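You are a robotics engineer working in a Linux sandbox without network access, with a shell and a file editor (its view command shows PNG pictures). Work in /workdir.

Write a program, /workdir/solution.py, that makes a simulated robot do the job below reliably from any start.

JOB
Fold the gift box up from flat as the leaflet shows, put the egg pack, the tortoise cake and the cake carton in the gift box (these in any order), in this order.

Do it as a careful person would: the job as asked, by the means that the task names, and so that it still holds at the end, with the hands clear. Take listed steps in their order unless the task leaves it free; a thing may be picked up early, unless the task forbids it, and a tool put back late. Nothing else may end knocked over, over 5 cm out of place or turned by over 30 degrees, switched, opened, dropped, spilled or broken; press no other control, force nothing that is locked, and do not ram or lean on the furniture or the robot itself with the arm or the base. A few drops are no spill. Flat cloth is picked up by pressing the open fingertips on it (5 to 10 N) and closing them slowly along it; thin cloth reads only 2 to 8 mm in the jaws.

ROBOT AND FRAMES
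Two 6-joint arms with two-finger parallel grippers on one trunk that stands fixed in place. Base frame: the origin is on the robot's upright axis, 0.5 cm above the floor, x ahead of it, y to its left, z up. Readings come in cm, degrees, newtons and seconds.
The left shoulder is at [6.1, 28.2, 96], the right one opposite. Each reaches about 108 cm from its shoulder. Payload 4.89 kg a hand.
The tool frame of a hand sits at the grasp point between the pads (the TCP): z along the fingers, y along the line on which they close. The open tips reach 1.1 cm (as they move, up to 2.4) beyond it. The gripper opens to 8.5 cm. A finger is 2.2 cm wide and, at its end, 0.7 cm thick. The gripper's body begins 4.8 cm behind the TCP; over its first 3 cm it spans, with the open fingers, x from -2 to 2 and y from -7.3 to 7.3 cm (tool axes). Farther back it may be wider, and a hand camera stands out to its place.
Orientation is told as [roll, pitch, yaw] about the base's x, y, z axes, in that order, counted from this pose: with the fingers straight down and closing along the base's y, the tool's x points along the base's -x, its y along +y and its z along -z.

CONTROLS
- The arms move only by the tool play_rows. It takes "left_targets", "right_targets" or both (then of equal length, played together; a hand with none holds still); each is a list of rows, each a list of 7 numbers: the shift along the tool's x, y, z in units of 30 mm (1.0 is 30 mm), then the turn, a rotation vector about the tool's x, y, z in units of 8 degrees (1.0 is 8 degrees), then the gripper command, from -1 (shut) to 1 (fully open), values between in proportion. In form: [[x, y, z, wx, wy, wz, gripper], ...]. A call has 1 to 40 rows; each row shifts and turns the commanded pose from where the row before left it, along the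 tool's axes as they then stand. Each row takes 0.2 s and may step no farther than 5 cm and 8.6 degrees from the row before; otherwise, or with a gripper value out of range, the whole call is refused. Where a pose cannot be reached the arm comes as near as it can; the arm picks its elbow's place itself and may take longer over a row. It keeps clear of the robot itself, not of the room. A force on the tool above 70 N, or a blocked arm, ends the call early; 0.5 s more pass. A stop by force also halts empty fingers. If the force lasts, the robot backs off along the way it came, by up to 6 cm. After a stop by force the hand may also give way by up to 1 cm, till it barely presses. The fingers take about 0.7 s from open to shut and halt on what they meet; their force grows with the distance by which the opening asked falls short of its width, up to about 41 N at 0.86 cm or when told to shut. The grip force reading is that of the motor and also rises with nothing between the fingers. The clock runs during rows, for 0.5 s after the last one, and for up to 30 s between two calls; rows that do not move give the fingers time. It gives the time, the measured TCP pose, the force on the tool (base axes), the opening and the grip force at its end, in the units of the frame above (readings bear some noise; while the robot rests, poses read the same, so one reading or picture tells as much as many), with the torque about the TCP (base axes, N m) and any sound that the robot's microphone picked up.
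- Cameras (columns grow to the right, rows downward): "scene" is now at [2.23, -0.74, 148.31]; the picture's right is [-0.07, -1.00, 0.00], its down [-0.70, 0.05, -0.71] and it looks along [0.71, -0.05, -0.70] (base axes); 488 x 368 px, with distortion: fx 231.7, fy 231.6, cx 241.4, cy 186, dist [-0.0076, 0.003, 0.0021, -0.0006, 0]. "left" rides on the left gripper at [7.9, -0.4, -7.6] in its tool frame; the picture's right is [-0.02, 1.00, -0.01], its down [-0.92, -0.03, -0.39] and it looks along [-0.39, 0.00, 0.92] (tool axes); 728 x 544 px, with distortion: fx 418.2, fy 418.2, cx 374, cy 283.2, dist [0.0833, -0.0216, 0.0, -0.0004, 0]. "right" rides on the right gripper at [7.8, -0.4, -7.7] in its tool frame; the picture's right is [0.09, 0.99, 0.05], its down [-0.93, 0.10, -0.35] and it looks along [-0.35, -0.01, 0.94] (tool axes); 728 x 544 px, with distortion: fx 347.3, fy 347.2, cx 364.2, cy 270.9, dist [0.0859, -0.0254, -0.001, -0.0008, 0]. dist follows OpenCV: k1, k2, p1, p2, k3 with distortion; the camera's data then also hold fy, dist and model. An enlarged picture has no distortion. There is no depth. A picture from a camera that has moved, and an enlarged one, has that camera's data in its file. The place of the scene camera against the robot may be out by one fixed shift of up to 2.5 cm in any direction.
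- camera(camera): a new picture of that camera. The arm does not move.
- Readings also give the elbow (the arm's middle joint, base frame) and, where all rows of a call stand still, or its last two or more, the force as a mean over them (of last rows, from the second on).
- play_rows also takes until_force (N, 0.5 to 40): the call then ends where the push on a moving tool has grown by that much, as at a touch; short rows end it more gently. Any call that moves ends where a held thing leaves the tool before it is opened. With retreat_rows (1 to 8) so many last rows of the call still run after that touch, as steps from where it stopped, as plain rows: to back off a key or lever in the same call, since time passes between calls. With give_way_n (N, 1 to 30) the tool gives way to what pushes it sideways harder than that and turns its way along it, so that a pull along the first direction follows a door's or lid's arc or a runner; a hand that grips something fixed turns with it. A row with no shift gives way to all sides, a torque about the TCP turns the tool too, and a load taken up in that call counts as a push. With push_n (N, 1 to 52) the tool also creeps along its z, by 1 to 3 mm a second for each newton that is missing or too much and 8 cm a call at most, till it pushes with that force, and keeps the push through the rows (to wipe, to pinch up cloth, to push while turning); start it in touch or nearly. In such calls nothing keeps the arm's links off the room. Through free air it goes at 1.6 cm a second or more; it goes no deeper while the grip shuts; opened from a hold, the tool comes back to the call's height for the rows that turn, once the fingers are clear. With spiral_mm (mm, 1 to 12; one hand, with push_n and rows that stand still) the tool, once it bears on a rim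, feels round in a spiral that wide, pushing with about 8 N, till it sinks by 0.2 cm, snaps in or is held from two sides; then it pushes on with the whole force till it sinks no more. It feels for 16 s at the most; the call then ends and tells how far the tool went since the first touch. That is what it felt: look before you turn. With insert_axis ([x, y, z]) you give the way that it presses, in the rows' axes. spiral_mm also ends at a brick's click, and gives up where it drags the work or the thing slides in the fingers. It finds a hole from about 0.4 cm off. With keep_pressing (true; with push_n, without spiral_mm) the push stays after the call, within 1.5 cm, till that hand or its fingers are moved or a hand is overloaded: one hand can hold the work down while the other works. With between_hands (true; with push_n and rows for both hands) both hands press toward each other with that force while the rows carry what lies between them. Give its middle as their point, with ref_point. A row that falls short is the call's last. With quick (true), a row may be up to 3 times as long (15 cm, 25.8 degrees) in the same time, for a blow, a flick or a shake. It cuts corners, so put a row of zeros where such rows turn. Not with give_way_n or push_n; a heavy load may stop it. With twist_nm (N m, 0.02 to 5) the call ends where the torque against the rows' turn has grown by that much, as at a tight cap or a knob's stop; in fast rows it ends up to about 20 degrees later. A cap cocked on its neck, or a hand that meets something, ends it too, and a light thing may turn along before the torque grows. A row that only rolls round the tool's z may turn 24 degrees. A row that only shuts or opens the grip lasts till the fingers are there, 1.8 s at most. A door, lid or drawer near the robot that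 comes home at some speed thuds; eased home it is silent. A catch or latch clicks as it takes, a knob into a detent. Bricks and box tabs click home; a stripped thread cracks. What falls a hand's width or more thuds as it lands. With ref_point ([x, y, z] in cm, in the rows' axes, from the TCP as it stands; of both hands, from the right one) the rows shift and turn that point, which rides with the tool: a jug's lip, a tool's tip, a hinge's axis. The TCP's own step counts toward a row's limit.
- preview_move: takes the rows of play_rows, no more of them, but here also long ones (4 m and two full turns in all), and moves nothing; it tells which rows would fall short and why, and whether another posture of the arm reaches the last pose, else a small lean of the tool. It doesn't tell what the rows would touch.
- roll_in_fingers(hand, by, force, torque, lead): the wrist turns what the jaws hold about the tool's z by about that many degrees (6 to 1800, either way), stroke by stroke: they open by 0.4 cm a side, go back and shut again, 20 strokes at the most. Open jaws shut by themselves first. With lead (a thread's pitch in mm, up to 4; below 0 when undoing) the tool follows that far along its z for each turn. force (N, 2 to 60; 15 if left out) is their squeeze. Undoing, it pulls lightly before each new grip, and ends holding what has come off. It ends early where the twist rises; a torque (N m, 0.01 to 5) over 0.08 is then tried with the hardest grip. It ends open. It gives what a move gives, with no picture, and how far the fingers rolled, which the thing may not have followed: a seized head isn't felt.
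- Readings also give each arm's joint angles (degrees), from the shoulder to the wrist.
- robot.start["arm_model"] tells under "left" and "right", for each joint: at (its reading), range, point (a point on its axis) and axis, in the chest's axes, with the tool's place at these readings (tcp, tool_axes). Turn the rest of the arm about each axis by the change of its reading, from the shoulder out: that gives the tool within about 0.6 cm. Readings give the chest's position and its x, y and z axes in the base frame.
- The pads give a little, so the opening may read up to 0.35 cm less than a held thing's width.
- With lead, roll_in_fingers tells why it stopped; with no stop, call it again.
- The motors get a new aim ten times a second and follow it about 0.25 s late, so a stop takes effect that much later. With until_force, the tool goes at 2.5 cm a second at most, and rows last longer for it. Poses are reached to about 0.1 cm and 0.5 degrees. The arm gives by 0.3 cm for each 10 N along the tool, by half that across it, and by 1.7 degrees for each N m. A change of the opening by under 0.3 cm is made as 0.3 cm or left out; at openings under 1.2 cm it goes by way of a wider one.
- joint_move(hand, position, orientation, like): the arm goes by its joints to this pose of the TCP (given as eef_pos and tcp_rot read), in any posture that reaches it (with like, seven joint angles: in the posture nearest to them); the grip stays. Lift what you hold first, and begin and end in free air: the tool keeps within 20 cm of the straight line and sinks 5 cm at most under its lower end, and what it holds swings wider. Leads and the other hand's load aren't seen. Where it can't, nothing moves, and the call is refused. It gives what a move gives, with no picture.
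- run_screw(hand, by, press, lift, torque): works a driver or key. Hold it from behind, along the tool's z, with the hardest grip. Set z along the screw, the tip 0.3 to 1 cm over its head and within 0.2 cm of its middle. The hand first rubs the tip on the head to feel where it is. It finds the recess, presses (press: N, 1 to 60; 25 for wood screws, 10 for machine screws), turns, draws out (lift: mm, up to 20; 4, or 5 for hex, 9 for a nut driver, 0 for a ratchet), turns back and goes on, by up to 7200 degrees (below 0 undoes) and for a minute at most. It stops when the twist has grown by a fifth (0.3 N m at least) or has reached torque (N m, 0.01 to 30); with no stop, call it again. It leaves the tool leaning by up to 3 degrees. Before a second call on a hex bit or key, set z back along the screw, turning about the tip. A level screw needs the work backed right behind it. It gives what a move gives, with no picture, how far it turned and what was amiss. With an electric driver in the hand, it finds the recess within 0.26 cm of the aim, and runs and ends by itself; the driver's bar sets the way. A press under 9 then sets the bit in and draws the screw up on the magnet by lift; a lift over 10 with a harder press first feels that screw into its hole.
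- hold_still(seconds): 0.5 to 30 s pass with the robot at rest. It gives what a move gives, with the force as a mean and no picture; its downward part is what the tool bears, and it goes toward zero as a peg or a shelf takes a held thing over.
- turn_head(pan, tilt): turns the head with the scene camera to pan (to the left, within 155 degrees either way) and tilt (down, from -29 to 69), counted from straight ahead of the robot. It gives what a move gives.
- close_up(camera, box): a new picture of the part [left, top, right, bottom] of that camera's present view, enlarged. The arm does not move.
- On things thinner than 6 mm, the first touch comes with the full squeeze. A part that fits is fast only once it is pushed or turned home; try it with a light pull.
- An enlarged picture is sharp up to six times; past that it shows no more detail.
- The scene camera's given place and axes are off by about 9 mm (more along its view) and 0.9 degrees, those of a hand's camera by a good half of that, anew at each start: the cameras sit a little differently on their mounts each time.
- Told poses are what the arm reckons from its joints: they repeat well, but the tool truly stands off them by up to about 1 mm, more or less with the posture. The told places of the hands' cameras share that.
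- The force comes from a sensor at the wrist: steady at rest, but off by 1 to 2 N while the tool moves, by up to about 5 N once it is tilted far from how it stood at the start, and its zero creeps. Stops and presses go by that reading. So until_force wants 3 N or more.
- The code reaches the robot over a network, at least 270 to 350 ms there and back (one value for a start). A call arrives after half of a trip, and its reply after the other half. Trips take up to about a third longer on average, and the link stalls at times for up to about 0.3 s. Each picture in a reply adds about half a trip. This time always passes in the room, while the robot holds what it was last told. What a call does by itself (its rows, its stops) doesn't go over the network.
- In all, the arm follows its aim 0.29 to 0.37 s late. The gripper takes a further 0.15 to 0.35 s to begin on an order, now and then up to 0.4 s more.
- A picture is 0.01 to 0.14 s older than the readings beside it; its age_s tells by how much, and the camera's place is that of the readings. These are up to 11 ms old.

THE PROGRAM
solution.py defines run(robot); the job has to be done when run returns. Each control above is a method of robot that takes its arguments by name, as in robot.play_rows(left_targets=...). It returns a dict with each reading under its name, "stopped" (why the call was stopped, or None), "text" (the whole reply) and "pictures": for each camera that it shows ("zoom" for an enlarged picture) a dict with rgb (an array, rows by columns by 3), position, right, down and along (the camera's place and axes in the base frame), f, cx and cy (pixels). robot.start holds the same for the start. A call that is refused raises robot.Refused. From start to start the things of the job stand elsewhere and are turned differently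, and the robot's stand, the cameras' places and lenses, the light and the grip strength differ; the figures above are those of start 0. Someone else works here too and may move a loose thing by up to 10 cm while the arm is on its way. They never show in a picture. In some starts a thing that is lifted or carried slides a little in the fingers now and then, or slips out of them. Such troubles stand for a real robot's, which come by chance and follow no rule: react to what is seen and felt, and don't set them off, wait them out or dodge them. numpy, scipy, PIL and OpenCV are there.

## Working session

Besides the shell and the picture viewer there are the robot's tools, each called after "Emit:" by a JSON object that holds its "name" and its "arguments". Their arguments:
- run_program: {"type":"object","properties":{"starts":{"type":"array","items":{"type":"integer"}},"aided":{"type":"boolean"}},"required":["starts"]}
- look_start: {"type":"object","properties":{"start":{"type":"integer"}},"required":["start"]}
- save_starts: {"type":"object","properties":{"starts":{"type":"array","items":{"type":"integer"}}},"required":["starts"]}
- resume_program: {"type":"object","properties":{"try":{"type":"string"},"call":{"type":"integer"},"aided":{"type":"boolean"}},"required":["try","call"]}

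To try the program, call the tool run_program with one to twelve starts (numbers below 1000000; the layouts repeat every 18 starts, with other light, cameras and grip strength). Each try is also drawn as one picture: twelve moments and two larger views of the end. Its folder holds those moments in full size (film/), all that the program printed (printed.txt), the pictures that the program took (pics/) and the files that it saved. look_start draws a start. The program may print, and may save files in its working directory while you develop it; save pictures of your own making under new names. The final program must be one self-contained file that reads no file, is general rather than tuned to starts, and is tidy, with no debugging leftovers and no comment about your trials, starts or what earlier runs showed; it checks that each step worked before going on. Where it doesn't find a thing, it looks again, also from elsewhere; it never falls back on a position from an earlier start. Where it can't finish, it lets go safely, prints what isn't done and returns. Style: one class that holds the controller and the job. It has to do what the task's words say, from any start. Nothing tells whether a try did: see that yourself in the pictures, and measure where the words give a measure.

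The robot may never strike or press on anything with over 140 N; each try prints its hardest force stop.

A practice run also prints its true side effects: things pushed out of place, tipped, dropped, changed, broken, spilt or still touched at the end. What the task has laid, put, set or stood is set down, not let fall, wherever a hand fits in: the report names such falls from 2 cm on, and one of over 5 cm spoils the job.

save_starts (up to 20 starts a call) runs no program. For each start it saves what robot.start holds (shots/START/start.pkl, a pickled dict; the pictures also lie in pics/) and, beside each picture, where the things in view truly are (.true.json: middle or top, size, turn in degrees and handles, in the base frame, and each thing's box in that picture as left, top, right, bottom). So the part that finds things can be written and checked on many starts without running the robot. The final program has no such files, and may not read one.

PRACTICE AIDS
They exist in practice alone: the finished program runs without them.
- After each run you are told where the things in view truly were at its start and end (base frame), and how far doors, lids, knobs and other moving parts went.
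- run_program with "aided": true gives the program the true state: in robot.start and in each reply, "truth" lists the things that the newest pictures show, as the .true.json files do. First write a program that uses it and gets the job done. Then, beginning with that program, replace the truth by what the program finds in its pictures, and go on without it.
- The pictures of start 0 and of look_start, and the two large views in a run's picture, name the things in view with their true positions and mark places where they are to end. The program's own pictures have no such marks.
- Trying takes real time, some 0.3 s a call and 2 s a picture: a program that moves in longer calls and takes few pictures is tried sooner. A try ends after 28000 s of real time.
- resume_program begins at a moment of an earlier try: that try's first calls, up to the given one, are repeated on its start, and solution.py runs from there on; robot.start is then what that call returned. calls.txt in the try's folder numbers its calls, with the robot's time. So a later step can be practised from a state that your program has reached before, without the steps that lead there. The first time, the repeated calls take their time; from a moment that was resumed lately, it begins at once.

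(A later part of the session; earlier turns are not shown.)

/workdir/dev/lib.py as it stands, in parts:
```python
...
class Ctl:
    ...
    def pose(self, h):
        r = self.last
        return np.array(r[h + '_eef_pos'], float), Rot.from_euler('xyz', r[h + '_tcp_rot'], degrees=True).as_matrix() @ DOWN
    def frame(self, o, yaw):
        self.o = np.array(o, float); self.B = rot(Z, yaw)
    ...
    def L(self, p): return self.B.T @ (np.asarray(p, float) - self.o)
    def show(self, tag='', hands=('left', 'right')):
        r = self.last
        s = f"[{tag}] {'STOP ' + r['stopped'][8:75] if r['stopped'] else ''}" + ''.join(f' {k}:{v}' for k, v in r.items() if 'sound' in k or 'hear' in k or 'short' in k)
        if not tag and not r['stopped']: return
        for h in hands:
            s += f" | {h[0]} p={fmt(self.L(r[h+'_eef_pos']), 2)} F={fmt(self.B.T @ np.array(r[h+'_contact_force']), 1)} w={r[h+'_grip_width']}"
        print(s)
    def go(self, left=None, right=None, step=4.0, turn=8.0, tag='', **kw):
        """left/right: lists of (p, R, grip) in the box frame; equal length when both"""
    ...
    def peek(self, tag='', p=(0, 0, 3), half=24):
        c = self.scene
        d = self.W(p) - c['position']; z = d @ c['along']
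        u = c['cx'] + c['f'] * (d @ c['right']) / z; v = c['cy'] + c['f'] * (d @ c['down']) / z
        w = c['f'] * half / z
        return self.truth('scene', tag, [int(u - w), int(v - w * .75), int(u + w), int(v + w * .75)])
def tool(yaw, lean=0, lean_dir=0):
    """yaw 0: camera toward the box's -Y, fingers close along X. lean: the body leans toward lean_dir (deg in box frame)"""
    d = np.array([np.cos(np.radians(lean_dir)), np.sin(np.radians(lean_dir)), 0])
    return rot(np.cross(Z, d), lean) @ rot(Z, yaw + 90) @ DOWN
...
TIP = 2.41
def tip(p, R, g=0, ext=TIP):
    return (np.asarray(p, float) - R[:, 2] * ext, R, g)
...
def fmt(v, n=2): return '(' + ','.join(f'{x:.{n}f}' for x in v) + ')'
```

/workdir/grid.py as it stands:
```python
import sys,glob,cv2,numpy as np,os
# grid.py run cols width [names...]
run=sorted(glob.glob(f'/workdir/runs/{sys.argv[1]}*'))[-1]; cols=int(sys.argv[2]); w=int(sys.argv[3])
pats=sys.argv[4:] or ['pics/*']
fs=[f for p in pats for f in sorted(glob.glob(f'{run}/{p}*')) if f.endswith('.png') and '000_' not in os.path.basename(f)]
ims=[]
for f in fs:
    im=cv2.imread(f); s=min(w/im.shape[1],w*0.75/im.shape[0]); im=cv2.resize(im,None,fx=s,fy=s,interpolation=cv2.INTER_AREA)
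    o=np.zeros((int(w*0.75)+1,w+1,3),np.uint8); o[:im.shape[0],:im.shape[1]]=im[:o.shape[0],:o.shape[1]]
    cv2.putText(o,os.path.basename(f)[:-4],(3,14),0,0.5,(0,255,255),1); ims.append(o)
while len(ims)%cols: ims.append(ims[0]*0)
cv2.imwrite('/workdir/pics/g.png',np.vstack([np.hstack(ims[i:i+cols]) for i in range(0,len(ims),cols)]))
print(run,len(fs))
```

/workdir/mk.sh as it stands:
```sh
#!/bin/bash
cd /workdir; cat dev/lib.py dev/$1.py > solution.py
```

Emit:
{"name": "run_program", "arguments": {"starts": [17], "aided": true}}

```text
start 17: the program ran to its end; ended at 28 s after 22 calls; force stops 0; side effects: month box is still touched; picture: runs/009_start17/film.png
truly, at the start (base frame, cm): gift box middle [59.8, -19.8, 74.4], turned -83.0 degrees; egg pack middle [66.4, 16.6, 77.4], turned -122.0 degrees; gift box inside top [60.2, -19.8, 74.5], turned -83.0 degrees; tortoise cake middle [56.6, 16.1, 76.0], turned 60.0 degrees; cake carton middle [47.8, 18.0, 76.8], turned -171.0 degrees; sweets tray middle [57.0, 17.0, 75.0], turned -100.0 degrees; gift box front wall middle [51.0, -21.0, 74.4], turned to 0.0 degrees (shut 90.0, open 0.0); gift box right front ear middle [52.7, -33.0, 74.4], turned to 0.0 degrees (shut 90.0, open 0.0); gift box right outer wall middle [61.4, -31.9, 74.4], turned to 0.0 degrees (shut 90.0, open 0.0); gift box right wall top middle [61.8, -34.7, 74.4], turned to 0.0 degrees (shut 90.0, open 0.0); gift box right inner wall middle [62.1, -37.5, 74.4], turned to 0.0 degrees (shut 90.0, open 0.0); gift box left front ear middle [49.6, -8.9, 74.4], turned to 0.0 degrees (shut 90.0, open 0.0); gift box left inner wall middle [57.5, -2.1, 74.4], turned to 0.0 degrees (shut 90.0, open 0.0); gift box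 left outer wall middle [58.3, -7.7, 74.4], turned to 0.0 degrees (shut 90.0, open 0.0); gift box back wall middle [68.7, -18.7, 74.4], turned to 0.0 degrees (shut 90.0, open 0.0); gift box right back ear middle [70.1, -30.7, 74.4], turned to 0.0 degrees (shut 90.0, open 0.0)
truly, at the end (base frame, cm): gift box middle [60.0, -19.8, 74.4], turned -82.0 degrees; egg pack middle [66.4, 16.6, 77.4], turned -122.0 degrees; gift box inside top [60.4, -19.8, 74.5], turned -82.0 degrees; tortoise cake middle [56.6, 16.1, 76.0], turned 60.0 degrees; cake carton middle [47.8, 18.0, 76.8], turned -171.0 degrees; gift box left outer wall middle [58.4, -7.7, 74.4], turned to 0.0 degrees (shut 90.0, open 0.0); gift box front wall middle [51.1, -21.0, 74.4], turned to 0.2 degrees (shut 90.0, open 0.0); gift box left wall top middle [58.0, -4.9, 74.4], turned to -0.0 degrees (shut 90.0, open 0.0); gift box right front ear middle [52.9, -33.1, 74.4], turned to 0.0 degrees (shut 90.0, open 0.0); gift box back wall middle [68.9, -18.6, 74.4], turned to 0.0 degrees (shut 90.0, open 0.0); gift box left front ear middle [49.6, -9.0, 74.4], turned to 0.0 degrees (shut 90.0, open 0.0); gift box left back ear middle [67.1, -6.6, 74.4], turned to 0.0 degrees (shut 90.0, open 0.0); gift box left inner wall middle [57.6, -2.2, 74.4], turned to -0.0 degrees (shut 90.0, open 0.0); gift box right outer wall middle [61.7, -31.9, 74.4], turned to 0.0 degrees (shut 90.0, open 0.0); gift box right wall top middle [62.1, -34.7, 74.4], turned to -0.0 degrees (shut 90.0, open 0.0); gift box right inner wall middle [62.4, -37.5, 74.4], turned to -0.0 degrees (shut 90.0, open 0.0)
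truly, parts that move: gift box front wall turns from 90 (shut) to 0 (open) degrees: 0 at the start, 0 to 5.2 on the way, 0.2 at the end; gift box right front ear turns from 90 (shut) to 0 (open) degrees: 0 at the start, 0 to 0 on the way, 0 at the end; gift box right outer wall turns from 90 (shut) to 0 (open) degrees: 0 at the start, 0 to 0 on the way, 0 at the end; gift box right wall top turns from 90 (shut) to 0 (open) degrees: 0 at the start, 0 to 0 on the way, -0 at the end; gift box right inner wall turns from 90 (shut) to 0 (open) degrees: 0 at the start, 0 to 0 on the way, -0 at the end; gift box left front ear turns from 90 (shut) to 0 (open) degrees: 0 at the start, 0 to 0 on the way, 0 at the end; gift box left inner wall turns from 90 (shut) to 0 (open) degrees: 0 at the start, 0 to 0 on the way, -0 at the end; gift box left outer wall turns from 90 (shut) to 0 (open) degrees: 0 at the start, 0 to 0 on the way, 0 at the end
[press]  | l p=(-5.28,0.08,1.49) F=(-5.3,-4.7,19.8) w=8.57
[touch table] STOP in row 6 (right hand): the force on the tool changed by as much as  | r p=(3.93,-13.06,2.41) F=(-0.4,-0.9,2.5) w=0.0
[in -12.96]  | r p=(3.95,-13.00,2.45) F=(-0.3,-0.2,0.3) w=0.0
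[in -12.86]  | r p=(3.96,-12.85,2.41) F=(0.1,-0.6,-0.1) w=0.0
[in -12.76]  | r p=(3.96,-12.77,2.42) F=(0.1,-0.2,-0.1) w=0.0
[in -12.66]  | r p=(3.98,-12.66,2.40) F=(0.0,-0.4,-0.1) w=0.0
[in -12.56]  | r p=(3.99,-12.60,2.44) F=(0.2,-0.4,-0.3) w=0.0
[in -12.46]  | r p=(4.00,-12.58,2.45) F=(-0.1,-2.3,-0.2) w=0.0
[in -12.36]  | r p=(3.99,-12.49,2.41) F=(1.2,-5.6,1.6) w=0.0
edge at [  3.93 -11.26   0.03]
[arc 1]  | r p=(4.01,-12.51,2.50) F=(0.3,-2.9,-0.2) w=0.0
[arc 2]  | r p=(4.01,-12.53,2.50) F=(0.1,-3.5,-0.1) w=0.0
[arc 4]  | r p=(4.00,-12.58,2.70) F=(0.1,-2.5,-0.8) w=0.0
[arc 6]  | r p=(4.01,-12.62,2.78) F=(0.1,-3.5,-1.3) w=0.0
   <6> box=(0.0,0.2,0.1) yaw=-82.0 tilt=0 FW=5 LOW=0 RFE=0 LWT=-0 BW=0 LBE=0 LFE=0 LIW=-0 ROW=0 RWT=-0 RIW=-0 
[arc 10]  | r p=(4.02,-12.61,3.14) F=(-0.9,-0.3,0.0) w=0.0
[arc 15]  | r p=(3.97,-12.76,3.42) F=(-0.9,-0.3,0.1) w=0.0
[arc 20]  | r p=(4.02,-12.73,3.65) F=(-1.0,-0.2,0.4) w=0.0
   <20> box=(0.0,0.2,0.1) yaw=-82.0 tilt=0 FW=0 LOW=0 LWT=-0 RFE=0 BW=0 LFE=0 LBE=0 LIW=-0 ROW=0 RWT=-0 RIW=-0 
[arc 30]  | r p=(3.95,-12.39,4.48) F=(-1.1,0.1,-0.4) w=0.0
[arc 40]  | r p=(3.99,-11.87,5.22) F=(-1.5,-0.7,-0.1) w=0.0
   <40> box=(0.0,0.2,0.1) yaw=-82.0 tilt=0 LOW=0 FW=0 LWT=-0 RFE=0 BW=0 LFE=0 LBE=0 LIW=-0 ROW=0 RWT=-0 RIW=-0
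```

```bash
cd /workdir; cat > dev/e7.py <<'EOF'
def run(robot):
    c = Ctl(robot); c.scene = robot.start['pictures']['scene']
    c.frame([59.8, -19.8, 74.3], -82.8)
    RL = tool(-90, 20, 180); RR = tool(0, 0, -90)
    x = 1
    c.go(left=[tip((-6, 1, 12), RL, 8.5, 1.08), tip((-6, 1, 1.0), RL, 8.5, 1.08)], right=[tip((x, -13.0, 12), RR), tip((x, -13.0, 0.6), RR)]) if 0 else None
    RL = tool(180 - 360, 0, 90)
    RL = tool(-90, 20, 180)
    c.go(left=[tip((-1, 4, 12), RL), tip((-1, 4, 1.0), RL)], right=[tip((x, -13.0, 12), RR), tip((x, -13.0, 0.6), RR)], tag='above')
    c.go(left=[(None, None, None)] * 3, push_n=30, keep_pressing=True, insert_axis=list(RL.T @ -Z), tag='press')
    x = -1
    c.go(right=[tip((x, -13.0, 0.6), RR)], tag='above')
    c.go(right=[tip((x, -13.0, -0.5), RR)], step=0.2, until_force=4, tag='touch table')
    p = c.L(c.cmd['right'][0]) + Z * 0.02
    for i in range(10):
        p = p + Y * 0.12
        c.go(right=[(p, None, None)], tag=f'in {p[1]:.2f}')
        if (c.B.T @ c.last['right_contact_force'])[1] < -9: break
    e = p + RR[:, 2] * TIP - RR[:, 0] * 1.1
    print('edge at', e)
    r = 4.95
    hinge = e + Y * r
    def arc(a, r, lean):
        R = tool(0, lean, -90)
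        return tip(hinge + R[:, 0] * 1.1 + np.array([0, - r * np.cos(np.radians(a)), r * np.sin(np.radians(a))]), R)
    c.go(right=[arc(a, r, a) for a in (3, 6, 9, 12)], tag='12')
    c.go(right=[arc(a, r, a) for a in (15, 20, 25, 30)], tag='30')
    c.peek(30, half=20)
    for a, rr, ln in ((30, 4.8, 35), (30, 4.5, 35), (30, 4.0, 35), (35, 3.5, 35), (50, 3.5, 35), (70, 3.5, 30), (85, 3.5, 30)):
        c.go(right=[arc(a, rr, ln)], step=0.3, tag=f'{a} {rr}')
    c.peek('90', half=20)
    c.go(right=[arc(30, 6, 30)], step=0.5, tag='off')
    c.peek('off', half=20)
EOF
./mk.sh e7
```

```text
(no output)
```

Emit:
{"name": "run_program", "arguments": {"starts": [17], "aided": true}}

```text
start 17: the program ran to its end; ended at 37 s after 24 calls; force stops 0; side effects: month box is still touched; picture: runs/010_start17/film.png
truly, at the start (base frame, cm): gift box middle [59.8, -19.8, 74.4], turned -83.0 degrees; egg pack middle [66.4, 16.6, 77.4], turned -122.0 degrees; gift box inside top [60.2, -19.8, 74.5], turned -83.0 degrees; tortoise cake middle [56.6, 16.1, 76.0], turned 60.0 degrees; cake carton middle [47.8, 18.0, 76.8], turned -171.0 degrees; sweets tray middle [57.0, 17.0, 75.0], turned -100.0 degrees; gift box front wall middle [51.0, -21.0, 74.4], turned to 0.0 degrees (shut 90.0, open 0.0); gift box right front ear middle [52.7, -33.0, 74.4], turned to 0.0 degrees (shut 90.0, open 0.0); gift box right outer wall middle [61.4, -31.9, 74.4], turned to 0.0 degrees (shut 90.0, open 0.0); gift box right wall top middle [61.8, -34.7, 74.4], turned to 0.0 degrees (shut 90.0, open 0.0); gift box right inner wall middle [62.1, -37.5, 74.4], turned to 0.0 degrees (shut 90.0, open 0.0); gift box left front ear middle [49.6, -8.9, 74.4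], turned to 0.0 degrees (shut 90.0, open 0.0); gift box left inner wall middle [57.5, -2.1, 74.4], turned to 0.0 degrees (shut 90.0, open 0.0); gift box left outer wall middle [58.3, -7.7, 74.4], turned to 0.0 degrees (shut 90.0, open 0.0); gift box back wall middle [68.7, -18.7, 74.4], turned to 0.0 degrees (shut 90.0, open 0.0); gift box right back ear middle [70.1, -30.7, 74.4], turned to 0.0 degrees (shut 90.0, open 0.0)
truly, at the end (base frame, cm): gift box middle [60.6, -19.8, 74.4], turned -82.0 degrees; egg pack middle [66.4, 16.6, 77.4], turned -122.0 degrees; gift box inside top [61.0, -19.7, 74.5], turned -82.0 degrees; tortoise cake middle [56.6, 16.1, 76.0], turned 60.0 degrees; cake carton middle [47.8, 18.0, 76.8], turned -171.0 degrees; gift box back wall middle [69.5, -18.6, 74.4], turned to 0.0 degrees (shut 90.0, open 0.0); gift box front wall middle [51.7, -20.9, 74.8], turned to 7.9 degrees (shut 90.0, open 0.0); gift box left outer wall middle [59.0, -7.7, 74.4], turned to 0.0 degrees (shut 90.0, open 0.0); gift box left back ear middle [67.7, -6.6, 74.4], turned to 0.0 degrees (shut 90.0, open 0.0); gift box left front ear middle [50.3, -8.9, 74.8], turned to 0.0 degrees (shut 90.0, open 0.0); gift box left wall top middle [58.6, -4.9, 74.4], turned to 0.0 degrees (shut 90.0, open 0.0); gift box right outer wall middle [62.2, -31.9, 74.4], turned to 0.0 degrees (shut 90.0, open 0.0); gift box right front ear middle [53.5, -33.0, 74.8], turned to 0.0 degrees (shut 90.0, open 0.0); gift box right back ear middle [70.9, -30.7, 74.4], turned to 0.0 degrees (shut 90.0, open 0.0); gift box left inner wall middle [58.2, -2.1, 74.4], turned to 0.0 degrees (shut 90.0, open 0.0); gift box right wall top middle [62.5, -34.7, 74.4], turned to -0.0 degrees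 (shut 90.0, open 0.0)
truly, parts that move: gift box front wall turns from 90 (shut) to 0 (open) degrees: 0 at the start, 0 to 28.2 on the way, 7.9 at the end; gift box right front ear turns from 90 (shut) to 0 (open) degrees: 0 at the start, 0 to 0 on the way, 0 at the end; gift box right outer wall turns from 90 (shut) to 0 (open) degrees: 0 at the start, 0 to 0 on the way, 0 at the end; gift box right wall top turns from 90 (shut) to 0 (open) degrees: 0 at the start, 0 to 0 on the way, -0 at the end; gift box right inner wall turns from 90 (shut) to 0 (open) degrees: 0 at the start, 0 to 0 on the way, 0 at the end; gift box left front ear turns from 90 (shut) to 0 (open) degrees: 0 at the start, 0 to 0 on the way, 0 at the end; gift box left inner wall turns from 90 (shut) to 0 (open) degrees: 0 at the start, 0 to 0 on the way, 0 at the end; gift box left outer wall turns from 90 (shut) to 0 (open) degrees: 0 at the start, 0 to 0 on the way, 0 at the end
[above]  | l p=(-1.78,4.00,3.29) F=(-1.7,-0.1,0.2) w=0.0 | r p=(0.95,-13.08,3.09) F=(0.4,-0.5,0.6) w=0.0
[press]  | l p=(-1.81,4.04,2.79) F=(-4.6,-5.3,22.7) w=0.0
[above]  | r p=(-1.05,-13.07,3.11) F=(0.1,-0.4,-0.2) w=0.0
[touch table] STOP in row 6 (right hand): the force on the tool changed by as much as  | r p=(-1.09,-13.05,2.42) F=(-0.1,-1.5,2.3) w=0.0
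[in -12.93]  | r p=(-1.09,-12.95,2.46) F=(0.1,-0.2,0.1) w=0.0
[in -12.81]  | r p=(-1.05,-12.77,2.40) F=(-0.4,-0.0,0.4) w=0.0
[in -12.69]  | r p=(-1.04,-12.73,2.44) F=(-0.2,-0.5,0.0) w=0.0
[in -12.57]  | r p=(-1.01,-12.59,2.42) F=(0.1,-2.9,0.6) w=0.0
[in -12.45]  | r p=(-1.00,-12.56,2.42) F=(-1.1,-7.9,2.8) w=0.0
[in -12.33]  | r p=(-1.00,-12.54,2.42) F=(1.8,-8.9,3.4) w=0.0
[in -12.21]  | r p=(-1.02,-12.46,2.39) F=(0.9,-9.1,3.0) w=0.0
edge at [ -1.09 -11.11   0.03]
[12]  | r p=(-0.96,-12.70,3.04) F=(0.7,-8.9,-0.8) w=0.0
[30]  | r p=(-0.98,-12.70,3.98) F=(-1.1,-8.5,1.2) w=0.0
   <30> box=(0.1,0.4,0.1) yaw=-83.0 tilt=0 FW=27 BW=0 LOW=0 LBE=0 LFE=0 LWT=0 RFE=0 ROW=0 RBE=0 LIW=0 RWT=-0 
[30 4.8]  | r p=(-1.00,-12.79,3.87) F=(-1.1,-10.9,3.2) w=0.0
[30 4.5]  | r p=(-0.96,-12.66,3.74) F=(-1.6,-14.5,5.3) w=0.0
[30 4.0]  | r p=(-0.98,-11.79,3.31) F=(-1.9,-0.2,0.0) w=0.0
[35 3.5]  | r p=(-0.95,-11.21,3.32) F=(-1.6,-1.8,0.8) w=0.0
[50 3.5]  | r p=(-0.97,-10.53,3.99) F=(-1.9,-0.2,0.0) w=0.0
[70 3.5]  | r p=(-1.01,-9.40,4.82) F=(-1.1,-0.4,-0.1) w=0.0
[85 3.5]  | r p=(-1.04,-8.51,5.03) F=(-1.6,-0.2,0.0) w=0.0
   <90> box=(0.1,0.8,0.1) yaw=-82.0 tilt=0 FW=8 BW=0 LOW=0 LBE=0 LFE=0 LWT=0 RFE=0 ROW=0 RBE=0 LIW=0 RWT=-0 
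[off]  | r p=(-0.95,-13.38,4.45) F=(-1.6,0.3,0.3) w=0.0
   <off> box=(0.1,0.8,0.1) yaw=-82.0 tilt=0 BW=0 FW=8 LOW=0 LBE=0 LFE=0 LWT=0 ROW=0 RFE=0 RBE=0 LIW=0 RWT=-0
```

```bash
cd /workdir; cat >> dev/lib.py <<'EOF'
def cs(a): return np.cos(np.radians(a)), np.sin(np.radians(a))
def hold(c, h, p, R, n=25):
    c.go(**{h: [tip((p[0], p[1], 12), R), tip((p[0], p[1], 1.0), R)]})
    c.go(**{h: [(None, None, None)] * 3}, push_n=n, keep_pressing=True, insert_axis=list(R.T @ -Z), tag='press')
def lift_edge(c, h, hinge, out, r, R, upto, pre=0.3):
    hinge = np.array(hinge, float); out = np.array(out, float)
    s = hinge + out * (r + 1.1 + 0.7)
    c.go(**{h: [tip(s + Z * 9, R), tip(s + Z * 0.6, R)]})
    c.go(**{h: [tip(s - Z * 0.5, R)]}, step=0.2, until_force=4, tag='table')
    p = c.L(c.cmd[h][0]) + Z * 0.03
    c.go(**{h: [(p - out * 1.5, None, None)]}, step=0.15, until_force=6, tag='edge')
    p = c.L(c.cmd[h][0])
    o = p - out * r
    path = [(p - out * pre, None, None)] * 2 + [(o + (r - pre) * (out * cs(a)[0] + Z * cs(a)[1]), None, None) for a in np.arange(5, upto + 0.1, 5)]
    c.go(**{h: path}, tag='lifted')
    return o
EOF
cat > dev/e8.py <<'EOF'
def run(robot):
    c = Ctl(robot); c.scene = robot.start['pictures']['scene']
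    c.frame([59.8, -19.8, 74.3], -82.8)
    RL = tool(-90, 25, 180); RR = tool(0)
    hold(c, 'left', (-1, 4), RL, 30)
    o = lift_edge(c, 'right', (0, -6.36, 0), -Y, 5.15, RR, 70)
    c.peek('70', half=20)
    def at(a, r, dz=0): return (o + r * (-Y * cs(a)[0] + Z * cs(a)[1]) + Z * dz, None, None)
    c.go(right=[at(65, 6), at(30, 6)], step=1)
    c.peek('off', half=20)
    c.go(right=[at(a, 5.3, -1.5) for a in range(30, 91, 10)], tag='90')
    for m in (100, 112, 125):
        c.go(right=[at(a, 3.8) for a in np.linspace(90, m, 4)], tag=str(m))
        c.peek(m, half=20)
        c.go(right=[at(a, 3.8) for a in np.linspace(m, 60, 5)])
        c.peek('off', half=20)
    robot.hold_still(seconds=20)
    c.peek('later', half=20)
EOF
./mk.sh e8
```

```text
(no output)
```

Emit:
{"name": "run_program", "arguments": {"starts": [17], "aided": true}}

```text
start 17: the program ran to its end; ended at 59 s after 24 calls; force stops 0; side effects: month box is still touched; picture: runs/011_start17/film.png
truly, at the start (base frame, cm): gift box middle [59.8, -19.8, 74.4], turned -83.0 degrees; egg pack middle [66.4, 16.6, 77.4], turned -122.0 degrees; gift box inside top [60.2, -19.8, 74.5], turned -83.0 degrees; tortoise cake middle [56.6, 16.1, 76.0], turned 60.0 degrees; cake carton middle [47.8, 18.0, 76.8], turned -171.0 degrees; sweets tray middle [57.0, 17.0, 75.0], turned -100.0 degrees; gift box front wall middle [51.0, -21.0, 74.4], turned to 0.0 degrees (shut 90.0, open 0.0); gift box right front ear middle [52.7, -33.0, 74.4], turned to 0.0 degrees (shut 90.0, open 0.0); gift box right outer wall middle [61.4, -31.9, 74.4], turned to 0.0 degrees (shut 90.0, open 0.0); gift box right wall top middle [61.8, -34.7, 74.4], turned to 0.0 degrees (shut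 90.0, open 0.0); gift box right inner wall middle [62.1, -37.5, 74.4], turned to 0.0 degrees (shut 90.0, open 0.0); gift box left front ear middle [49.6, -8.9, 74.4], turned to 0.0 degrees (shut 90.0, open 0.0); gift box left inner wall middle [57.5, -2.1, 74.4], turned to 0.0 degrees (shut 90.0, open 0.0); gift box left outer wall middle [58.3, -7.7, 74.4], turned to 0.0 degrees (shut 90.0, open 0.0); gift box back wall middle [68.7, -18.7, 74.4], turned to 0.0 degrees (shut 90.0, open 0.0); gift box right back ear middle [70.1, -30.7, 74.4], turned to 0.0 degrees (shut 90.0, open 0.0)
truly, at the end (base frame, cm): gift box middle [60.0, -19.9, 74.4], turned -83.0 degrees; egg pack middle [66.4, 16.6, 77.4], turned -122.0 degrees; tortoise cake middle [56.6, 16.1, 76.0], turned 60.0 degrees; cake carton middle [47.8, 18.0, 76.8], turned -171.0 degrees; gift box front wall middle [51.1, -21.0, 74.4], turned to -0.0 degrees (shut 90.0, open 0.0); gift box back wall middle [68.8, -18.7, 74.4], turned to 0.0 degrees (shut 90.0, open 0.0); gift box left outer wall middle [58.4, -7.8, 74.4], turned to 0.0 degrees (shut 90.0, open 0.0); gift box left back ear middle [67.1, -6.7, 74.4], turned to 0.0 degrees (shut 90.0, open 0.0); gift box left front ear middle [49.7, -8.9, 74.4], turned to 0.0 degrees (shut 90.0, open 0.0); gift box right front ear middle [52.8, -33.0, 74.4], turned to -0.0 degrees (shut 90.0, open 0.0); gift box left wall top middle [58.0, -5.0, 74.4], turned to -0.0 degrees (shut 90.0, open 0.0); gift box right outer wall middle [61.5, -32.0, 74.4], turned to 0.0 degrees (shut 90.0, open 0.0); gift box left inner wall middle [57.7, -2.2, 74.4], turned to -0.0 degrees (shut 90.0, open 0.0); gift box right wall top middle [61.9, -34.8, 74.4], turned to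 -0.0 degrees (shut 90.0, open 0.0); gift box right inner wall middle [62.2, -37.5, 74.4], turned to -0.0 degrees (shut 90.0, open 0.0); gift box leaflet middle [89.2, -10.4, 87.6], turned -74.0 degrees
truly, parts that move: gift box front wall turns from 90 (shut) to 0 (open) degrees: 0 at the start, 0 to 0 on the way, -0 at the end; gift box right front ear turns from 90 (shut) to 0 (open) degrees: 0 at the start, 0 to 0 on the way, -0 at the end; gift box right outer wall turns from 90 (shut) to 0 (open) degrees: 0 at the start, 0 to 0 on the way, 0 at the end; gift box right wall top turns from 90 (shut) to 0 (open) degrees: 0 at the start, 0 to 0 on the way, -0 at the end; gift box right inner wall turns from 90 (shut) to 0 (open) degrees: 0 at the start, 0 to 0 on the way, -0 at the end; gift box left front ear turns from 90 (shut) to 0 (open) degrees: 0 at the start, 0 to 0 on the way, 0 at the end; gift box left inner wall turns from 90 (shut) to 0 (open) degrees: 0 at the start, 0 to 0 on the way, -0 at the end; gift box left outer wall turns from 90 (shut) to 0 (open) degrees: 0 at the start, 0 to 0 on the way, 0 at the end
[press]  | l p=(-2.00,4.02,2.79) F=(-3.4,-5.6,23.2) w=0.0
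[table] STOP in row 6 (right hand): the force on the tool changed by as much as  | r p=(-0.07,-13.41,2.42) F=(-0.5,-0.0,0.2) w=0.0
[edge] STOP in row 3 (right hand): the force on the tool changed by as much as  | r p=(-0.07,-13.28,2.42) F=(-0.0,0.6,1.3) w=0.0
[lifted]  | r p=(-0.03,-9.82,6.97) F=(-0.2,-0.2,-0.2) w=0.0
   <70> box=(0.0,0.1,0.1) yaw=-83.0 tilt=0 BW=0 FW=0 LOW=0 LBE=0 LWT=-0 LFE=0 RFE=0 ROW=0 RBE=0 LIW=-0 RWT=-0 
   <off> box=(0.0,0.1,0.1) yaw=-83.0 tilt=0 BW=0 FW=-0 LOW=0 LBE=0 LWT=-0 LFE=0 RFE=0 ROW=0 RBE=0 LIW=-0 RWT=-0 
[90]  | r p=(-0.00,-8.15,6.19) F=(-0.2,-0.8,0.1) w=0.0
[100]  | r p=(0.00,-7.49,6.15) F=(-0.1,-0.4,0.1) w=0.0
   <100> box=(0.1,0.1,0.1) yaw=-83.0 tilt=0 BW=0 FW=-0 LOW=0 LBE=0 LFE=0 RFE=-0 LWT=-0 ROW=0 RBE=0 LIW=-0 RWT=-0 
   <off> box=(0.1,0.1,0.1) yaw=-83.0 tilt=0 FW=-0 BW=0 LOW=0 LBE=0 LFE=0 RFE=-0 LWT=-0 ROW=0 RBE=0 LIW=-0 RWT=-0 
[112]  | r p=(0.03,-6.68,5.96) F=(0.2,-0.4,0.0) w=0.0
   <112> box=(0.1,0.1,0.1) yaw=-83.0 tilt=0 BW=0 FW=-0 LOW=0 LBE=0 LFE=0 RFE=-0 LWT=-0 ROW=0 RBE=0 LIW=-0 RWT=-0 
   <off> box=(0.1,0.1,0.1) yaw=-83.0 tilt=0 FW=-0 BW=0 LOW=0 LBE=0 LFE=0 RFE=-0 LWT=-0 ROW=0 RBE=0 LIW=-0 RWT=-0 
[125]  | r p=(-0.05,-5.86,5.48) F=(-0.2,-0.7,0.3) w=0.0
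   <125> box=(0.1,0.1,0.1) yaw=-83.0 tilt=0 BW=0 FW=-0 LOW=0 LBE=0 LFE=0 RFE=-0 LWT=-0 ROW=0 RBE=0 LIW=-0 RWT=-0 
   <off> box=(0.1,0.1,0.1) yaw=-83.0 tilt=0 FW=-0 BW=0 LOW=0 LBE=0 LFE=0 RFE=-0 LWT=-0 ROW=0 RBE=0 LIW=-0 RWT=-0 
   <later> box=(0.1,0.2,0.1) yaw=-83.0 tilt=0 FW=-0 BW=0 LOW=0 LBE=0 LFE=0 RFE=-0 LWT=-0 ROW=0 RBE=0 LIW=-0 RWT=-0
```

```bash
cd /workdir; python3 grid.py 0 5 330
```

```text
/workdir/runs/011_start17 9
```

View /workdir/pics/g.png

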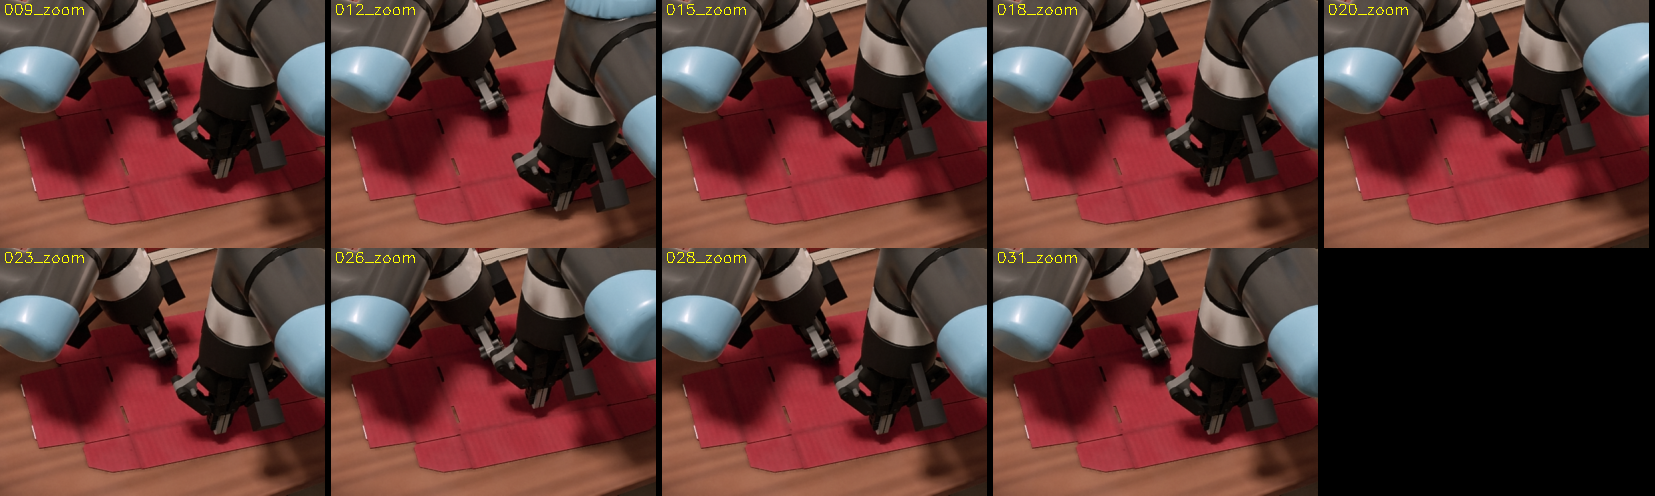

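```bash
cd /workdir; cat >> dev/lib.py <<'EOF'
def lift_edge(c, h, hinge, out, r, R, upto, need=7.5):
    hinge = np.array(hinge, float); out = np.array(out, float)
    s = hinge + out * (r + 1.1 + 0.5)
    c.go(**{h: [tip(s + Z * 9, R), tip(s + Z * 0.6, R)]})
    f0 = c.B.T @ c.last[h + '_contact_force']
    c.go(**{h: [tip(s - Z * 0.5, R)]}, step=0.2, until_force=4, tag='table')
    p = c.L(c.cmd[h][0]) + Z * 0.02 - out * 0.2
    for i in range(10):
        p = p - out * 0.15
        c.go(**{h: [(p, None, None)]}, step=0.15, tag='in')
        if (c.B.T @ c.last[h + '_contact_force'] - f0) @ out > need: break
    q = c.L(c.pose(h)[0]); pre = (q - p) @ out + 0.05
    o = p - out * (r - pre)
    print('pre', pre, 'o', o)
    path = [(o + (r - pre) * (out * cs(a)[0] + Z * cs(a)[1]), None, None) for a in np.arange(5, upto + 0.1, 5)]
    c.go(**{h: path}, tag='lifted')
    return o
EOF
./mk.sh e8
```

```text
(no output)
```

Emit:
{"name": "run_program", "arguments": {"starts": [17], "aided": true}}

```text
start 17: the program ran to its end; ended at 63 s after 28 calls; force stops 0; side effects: month box is still touched; picture: runs/012_start17/film.png
truly, at the start (base frame, cm): gift box middle [59.8, -19.8, 74.4], turned -83.0 degrees; egg pack middle [66.4, 16.6, 77.4], turned -122.0 degrees; gift box inside top [60.2, -19.8, 74.5], turned -83.0 degrees; tortoise cake middle [56.6, 16.1, 76.0], turned 60.0 degrees; cake carton middle [47.8, 18.0, 76.8], turned -171.0 degrees; sweets tray middle [57.0, 17.0, 75.0], turned -100.0 degrees; gift box front wall middle [51.0, -21.0, 74.4], turned to 0.0 degrees (shut 90.0, open 0.0); gift box right front ear middle [52.7, -33.0, 74.4], turned to 0.0 degrees (shut 90.0, open 0.0); gift box right outer wall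 middle [61.4, -31.9, 74.4], turned to 0.0 degrees (shut 90.0, open 0.0); gift box right wall top middle [61.8, -34.7, 74.4], turned to 0.0 degrees (shut 90.0, open 0.0); gift box right inner wall middle [62.1, -37.5, 74.4], turned to 0.0 degrees (shut 90.0, open 0.0); gift box left front ear middle [49.6, -8.9, 74.4], turned to 0.0 degrees (shut 90.0, open 0.0); gift box left inner wall middle [57.5, -2.1, 74.4], turned to 0.0 degrees (shut 90.0, open 0.0); gift box left outer wall middle [58.3, -7.7, 74.4], turned to 0.0 degrees (shut 90.0, open 0.0); gift box back wall middle [68.7, -18.7, 74.4], turned to 0.0 degrees (shut 90.0, open 0.0); gift box right back ear middle [70.1, -30.7, 74.4], turned to 0.0 degrees (shut 90.0, open 0.0)
truly, at the end (base frame, cm): gift box middle [60.1, -19.9, 74.4], turned -83.0 degrees; egg pack middle [66.4, 16.6, 77.4], turned -122.0 degrees; tortoise cake middle [56.6, 16.1, 76.0], turned 60.0 degrees; cake carton middle [47.8, 18.0, 76.8], turned -171.0 degrees; gift box front wall middle [51.2, -21.0, 74.4], turned to 0.0 degrees (shut 90.0, open 0.0); gift box back wall middle [68.9, -18.7, 74.4], turned to 0.0 degrees (shut 90.0, open 0.0); gift box left outer wall middle [58.5, -7.8, 74.4], turned to 0.0 degrees (shut 90.0, open 0.0); gift box left back ear middle [67.2, -6.7, 74.4], turned to 0.0 degrees (shut 90.0, open 0.0); gift box left front ear middle [49.8, -9.0, 74.4], turned to 0.0 degrees (shut 90.0, open 0.0); gift box right front ear middle [52.9, -33.1, 74.4], turned to 0.0 degrees (shut 90.0, open 0.0); gift box left wall top middle [58.1, -5.0, 74.4], turned to -0.0 degrees (shut 90.0, open 0.0); gift box right outer wall middle [61.6, -32.0, 74.4], turned to 0.0 degrees (shut 90.0, open 0.0); gift box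 left inner wall middle [57.8, -2.2, 74.4], turned to -0.0 degrees (shut 90.0, open 0.0); gift box right wall top middle [62.0, -34.8, 74.4], turned to -0.0 degrees (shut 90.0, open 0.0); gift box right inner wall middle [62.3, -37.6, 74.4], turned to -0.0 degrees (shut 90.0, open 0.0); gift box leaflet middle [89.2, -10.4, 87.6], turned -74.0 degrees
truly, parts that move: gift box front wall turns from 90 (shut) to 0 (open) degrees: 0 at the start, 0 to 0 on the way, 0 at the end; gift box right front ear turns from 90 (shut) to 0 (open) degrees: 0 at the start, 0 to 0 on the way, 0 at the end; gift box right outer wall turns from 90 (shut) to 0 (open) degrees: 0 at the start, 0 to 0 on the way, 0 at the end; gift box right wall top turns from 90 (shut) to 0 (open) degrees: 0 at the start, 0 to 0 on the way, -0 at the end; gift box right inner wall turns from 90 (shut) to 0 (open) degrees: 0 at the start, 0 to 0 on the way, -0 at the end; gift box left front ear turns from 90 (shut) to 0 (open) degrees: 0 at the start, 0 to 0 on the way, 0 at the end; gift box left inner wall turns from 90 (shut) to 0 (open) degrees: 0 at the start, 0 to 0 on the way, -0 at the end; gift box left outer wall turns from 90 (shut) to 0 (open) degrees: 0 at the start, 0 to 0 on the way, 0 at the end
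[press]  | l p=(-2.03,4.03,2.79) F=(-5.6,-5.9,23.1) w=0.0
[table] STOP in row 6 (right hand): the force on the tool changed by as much as  | r p=(-0.05,-13.13,2.42) F=(-0.1,-0.3,0.4) w=0.0
[in]  | r p=(-0.00,-12.79,2.45) F=(-0.4,-0.5,-0.1) w=0.0
[in]  | r p=(0.03,-12.64,2.40) F=(-0.6,-0.7,0.0) w=0.0
[in]  | r p=(0.06,-12.57,2.43) F=(-0.4,-2.5,0.3) w=0.0
[in]  | r p=(0.04,-12.54,2.39) F=(1.2,-6.3,1.6) w=0.0
[in]  | r p=(0.05,-12.42,2.42) F=(0.9,-8.6,0.3) w=0.0
pre 0.2968518944023703 o [-0.05 -7.32  2.44]
[lifted]  | r p=(-0.01,-9.00,7.02) F=(0.0,-0.4,-0.3) w=0.0
   <70> box=(0.0,0.2,0.1) yaw=-83.0 tilt=0 BW=0 FW=0 LOW=0 LBE=0 LWT=-0 LFE=0 RFE=0 ROW=0 RBE=0 LIW=-0 RWT=-0 
   <off> box=(0.1,0.2,0.1) yaw=-83.0 tilt=0 BW=0 FW=0 LOW=0 LBE=0 LFE=0 LWT=-0 RFE=0 ROW=0 RBE=0 LIW=-0 RWT=-0 
[90]  | r p=(0.01,-7.28,6.23) F=(-0.2,-0.4,0.0) w=0.0
[100]  | r p=(0.03,-6.65,6.22) F=(-0.2,-0.2,-0.1) w=0.0
   <100> box=(0.1,0.2,0.1) yaw=-83.0 tilt=0 BW=0 FW=0 LOW=0 LBE=0 LFE=0 RFE=0 LWT=-0 ROW=0 RBE=0 LIW=-0 RWT=-0 
   <off> box=(0.1,0.2,0.1) yaw=-83.0 tilt=0 FW=0 BW=0 LOW=0 LBE=0 LFE=0 RFE=0 LWT=-0 ROW=0 RBE=0 LIW=-0 RWT=-0 
[112]  | r p=(-0.00,-5.92,6.00) F=(-0.3,-0.3,0.2) w=0.0
   <112> box=(0.1,0.2,0.1) yaw=-83.0 tilt=0 BW=0 FW=0 LOW=0 LBE=0 LFE=0 LWT=-0 RFE=0 ROW=0 RBE=0 LIW=-0 RWT=-0 
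   <off> box=(0.1,0.2,0.1) yaw=-83.0 tilt=0 FW=0 BW=0 LOW=0 LBE=0 LFE=0 RFE=0 LWT=-0 ROW=0 RBE=0 LIW=-0 RWT=-0 
[125]  | r p=(-0.02,-5.10,5.58) F=(-0.1,-0.2,-0.3) w=0.0
   <125> box=(0.1,0.2,0.1) yaw=-83.0 tilt=0 BW=0 FW=0 LOW=0 LBE=0 LFE=0 LWT=-0 RFE=0 ROW=0 RBE=0 LIW=-0 RWT=-0 
   <off> box=(0.1,0.2,0.1) yaw=-83.0 tilt=0 FW=0 BW=0 LOW=0 LBE=0 LFE=0 RFE=0 LWT=-0 ROW=0 RBE=0 LIW=-0 RWT=-0 
   <later> box=(0.1,0.3,0.1) yaw=-83.0 tilt=0 FW=0 BW=0 LOW=0 LBE=0 LFE=0 RFE=0 LWT=-0 ROW=0 RBE=0 LIW=-0 RWT=-0
```

```bash
cd /workdir; cat > dev/e9.py <<'EOF'
def run(robot):
    c = Ctl(robot); c.scene = robot.start['pictures']['scene']
    c.frame([59.8, -19.8, 74.3], -82.8)
    c.show = lambda *a, **k: None
    RL = tool(-90, 25, 180); R = tool(0); h = 'right'; out = -Y
    hold(c, 'left', (-1, 4), RL, 35)
    c.go(left=[(None, None, None)] * 3, push_n=35, keep_pressing=True, insert_axis=list(RL.T @ -Z))
    F = lambda h='right': c.B.T @ c.last[h + '_contact_force']
    print('hold', fmt(F('left'), 1))
    y = -12.6
    c.go(right=[tip((-1, y - 0.5, 9), R)])
    for speed, lean, need in ((1, 0, 7.5), (2.5, 0, 7.5), (5, 0, 7.5), (1, 1, 7.5), (2.5, 1, 7.5), (5, 1, 7.5), (2.5, -1, 7.5), (2.5, 0, 5), (2.5, 1, 5), (2.5, 0, 11), (2.5, 1, 11)):
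        s = np.array([-1, y - 0.4, 0])
        c.go(right=[tip(s + Z * 0.4, R)])
        c.go(right=[tip(s - Z * 0.5, R)], step=0.2, until_force=4)
        p = c.L(c.cmd[h][0]) - out * 0.3
        for i in range(10):
            p = p - out * 0.12
            c.go(right=[(p, None, None)], step=0.15)
            if F() @ out > need: break
        q = c.L(c.pose(h)[0]); pre = (q - p) @ out + 0.05; y = q[1] - 0.1
        s = f'{speed} {lean} {need}: cmd {fmt(p)} at {fmt(q)} F {fmt(F(), 1)}'
        e = p + R[:, 2] * TIP - R[:, 0] * 1.1; r = 5.15 - pre; hinge = e + Y * r
        def arc(a, r=r):
            Q = tool(0, lean * a, -90)
            return tip(hinge + Q[:, 0] * 1.1 + r * (out * cs(a)[0] + Z * cs(a)[1]), Q)
        c.go(right=[arc(a) for a in np.arange(speed, 15.1, speed)])
        print(s, '-> F', fmt(F(), 1))
        c.go(right=[arc(15, r + 1)])
        r_ = robot.camera(camera='left') if 0 else None
    c.peek()
EOF
./mk.sh e9
```

```text
(no output)
```

Emit:
{"name": "run_program", "arguments": {"starts": [17], "aided": true}}

```text
start 17: the program ran to its end; ended at 147 s after 98 calls; force stops 0; side effects: month box is still touched; picture: runs/013_start17/film.png
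truly, at the start (base frame, cm): gift box middle [59.8, -19.8, 74.4], turned -83.0 degrees; egg pack middle [66.4, 16.6, 77.4], turned -122.0 degrees; gift box inside top [60.2, -19.8, 74.5], turned -83.0 degrees; tortoise cake middle [56.6, 16.1, 76.0], turned 60.0 degrees; cake carton middle [47.8, 18.0, 76.8], turned -171.0 degrees; sweets tray middle [57.0, 17.0, 75.0], turned -100.0 degrees; gift box front wall middle [51.0, -21.0, 74.4], turned to 0.0 degrees (shut 90.0, open 0.0); gift box right front ear middle [52.7, -33.0, 74.4], turned to 0.0 degrees (shut 90.0, open 0.0); gift box right outer wall middle [61.4, -31.9, 74.4], turned to 0.0 degrees (shut 90.0, open 0.0); gift box right wall top middle [61.8, -34.7, 74.4], turned to 0.0 degrees (shut 90.0, open 0.0); gift box right inner wall middle [62.1, -37.5, 74.4], turned to 0.0 degrees (shut 90.0, open 0.0); gift box left front ear middle [49.6, -8.9, 74.4], turned to 0.0 degrees (shut 90.0, open 0.0); gift box left inner wall middle [57.5, -2.1, 74.4], turned to 0.0 degrees (shut 90.0, open 0.0); gift box left outer wall middle [58.3, -7.7, 74.4], turned to 0.0 degrees (shut 90.0, open 0.0); gift box back wall middle [68.7, -18.7, 74.4], turned to 0.0 degrees (shut 90.0, open 0.0); gift box right back ear middle [70.1, -30.7, 74.4], turned to 0.0 degrees (shut 90.0, open 0.0)
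truly, at the end (base frame, cm): gift box middle [60.2, -19.9, 74.4], turned -83.0 degrees; egg pack middle [66.4, 16.6, 77.4], turned -122.0 degrees; gift box inside top [60.6, -19.8, 74.5], turned -83.0 degrees; tortoise cake middle [56.6, 16.1, 76.0], turned 60.0 degrees; cake carton middle [47.8, 18.0, 76.8], turned -171.0 degrees; gift box front wall middle [51.3, -21.0, 74.4], turned to 0.1 degrees (shut 90.0, open 0.0); gift box back wall middle [69.1, -18.8, 74.4], turned to 0.0 degrees (shut 90.0, open 0.0); gift box left outer wall middle [58.7, -7.8, 74.4], turned to 0.0 degrees (shut 90.0, open 0.0); gift box left back ear middle [67.4, -6.7, 74.4], turned to 0.0 degrees (shut 90.0, open 0.0); gift box left front ear middle [50.0, -9.0, 74.4], turned to 0.0 degrees (shut 90.0, open 0.0); gift box left wall top middle [58.3, -5.0, 74.4], turned to -0.0 degrees (shut 90.0, open 0.0); gift box right front ear middle [53.0, -33.1, 74.4], turned to 0.0 degrees (shut 90.0, open 0.0); gift box right outer wall middle [61.8, -32.0, 74.4], turned to 0.0 degrees (shut 90.0, open 0.0); gift box right back ear middle [70.5, -30.8, 74.4], turned to 0.0 degrees (shut 90.0, open 0.0); gift box left inner wall middle [58.0, -2.2, 74.4], turned to -0.0 degrees (shut 90.0, open 0.0); gift box right wall top middle [62.1, -34.8, 74.4], turned to -0.0 degrees (shut 90.0, open 0.0)
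truly, parts that move: gift box front wall turns from 90 (shut) to 0 (open) degrees: 0 at the start, 0 to 13.2 on the way, 0.1 at the end; gift box right front ear turns from 90 (shut) to 0 (open) degrees: 0 at the start, 0 to 0 on the way, 0 at the end; gift box right outer wall turns from 90 (shut) to 0 (open) degrees: 0 at the start, 0 to 0 on the way, 0 at the end; gift box right wall top turns from 90 (shut) to 0 (open) degrees: 0 at the start, 0 to 0 on the way, -0 at the end; gift box right inner wall turns from 90 (shut) to 0 (open) degrees: 0 at the start, 0 to 0 on the way, 0 at the end; gift box left front ear turns from 90 (shut) to 0 (open) degrees: 0 at the start, 0 to 0 on the way, 0 at the end; gift box left inner wall turns from 90 (shut) to 0 (open) degrees: 0 at the start, 0 to 0 on the way, -0 at the end; gift box left outer wall turns from 90 (shut) to 0 (open) degrees: 0 at the start, 0 to 0 on the way, 0 at the end
hold (-7.6,-8.1,35.5)
1 0 7.5: cmd (-1.02,-12.16,2.40) at (-0.98,-12.52,2.39) F (0.9,-10.0,4.2) -> F (0.9,-9.1,-0.8)
2.5 0 7.5: cmd (-0.91,-12.12,2.41) at (-0.91,-12.42,2.42) F (1.7,-8.9,3.4) -> F (0.9,-8.8,-1.1)
5 0 7.5: cmd (-1.07,-12.08,2.45) at (-1.04,-12.41,2.40) F (0.8,-9.3,1.6) -> F (0.3,-10.3,-0.7)
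1 1 7.5: cmd (-0.97,-12.02,2.42) at (-1.00,-12.38,2.39) F (1.0,-11.2,4.5) -> F (-0.7,-10.7,-0.5)
2.5 1 7.5: cmd (-1.04,-12.09,2.42) at (-1.01,-12.33,2.41) F (-1.2,-8.0,3.6) -> F (-0.2,-8.5,-1.0)
5 1 7.5: cmd (-1.00,-12.10,2.41) at (-1.00,-12.32,2.42) F (-1.5,-7.6,0.5) -> F (-2.2,-7.4,-1.2)
2.5 -1 7.5: cmd (-0.97,-12.00,2.41) at (-0.99,-12.27,2.42) F (-1.3,-8.4,3.2) -> F (0.3,-0.3,-0.2)
2.5 0 5: cmd (-1.07,-12.01,2.41) at (-1.00,-12.28,2.42) F (1.7,-8.6,3.8) -> F (0.9,-9.1,-0.8)
2.5 1 5: cmd (-0.93,-12.06,2.42) at (-0.94,-12.27,2.42) F (1.6,-9.0,3.4) -> F (0.9,-8.2,-1.2)
2.5 0 11: cmd (-1.07,-11.85,2.43) at (-0.99,-12.25,2.40) F (0.3,-13.3,2.1) -> F (0.9,-11.5,-0.1)
2.5 1 11: cmd (-1.00,-11.88,2.44) at (-0.93,-12.24,2.44) F (0.6,-11.7,2.0) -> F (-0.6,-10.8,-0.3)
   <> box=(0.1,0.4,0.1) yaw=-83.0 tilt=0 FW=0 BW=0 LOW=0 LBE=0 LFE=0 LWT=-0 RFE=0 ROW=0 RBE=0 LIW=-0 RWT=-0
```

```bash
cd /workdir; cat >> dev/lib.py <<'EOF'
def hold(c, h, p, R, n=35):
    c.go(**{h: [tip((p[0], p[1], 12), R), tip((p[0], p[1], 0.8), R)]})
    c.go(**{h: [(None, None, None)] * 5}, push_n=n, keep_pressing=True, insert_axis=list(R.T @ -Z), tag='press')
def force(c, h): return c.B.T @ c.last[h + '_contact_force']
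def lift_edge(c, h, hinge, out, r, R, upto, need=7.0, z0=9):
    hinge = np.array(hinge, float); out = np.array(out, float)
    s = hinge + out * (r + 1.1 + 0.6)
    c.go(**{h: [tip(s + Z * z0, R)]})
    for attempt in range(3):
        c.go(**{h: [tip(s + Z * 1.5, R), tip(s + Z * 0.5, R)]})
        f0 = force(c, h)
        c.go(**{h: [tip(s - Z * 0.5, R)]}, step=0.2, until_force=4, tag='table')
        p = c.L(c.cmd[h][0]) - Z * 0.03 - out * 0.2
        for i in range(12):
            p = p - out * 0.15
            c.go(**{h: [(p, None, None)]}, step=0.15)
            if (force(c, h) - f0) @ out > need: break
        c.show('edge', [h])
        q = c.L(c.pose(h)[0]); pre = (q - p) @ out + 0.05
        o = p - out * (r - pre)
        arc = lambda a: (o + (r - pre) * (out * cs(a)[0] + Z * cs(a)[1]), None, None)
        c.go(**{h: [arc(a) for a in (2, 4, 7, 11, 15)]}, tag='15')
        if (force(c, h) - f0) @ out > need * 0.5: break
    c.go(**{h: [arc(a) for a in np.arange(20, upto + 0.1, 5)]}, tag='lifted')
    return o
EOF
sed -i 's/RL, 30)/RL)/' dev/e8.py; ./mk.sh e8
```

```text
(no output)
```

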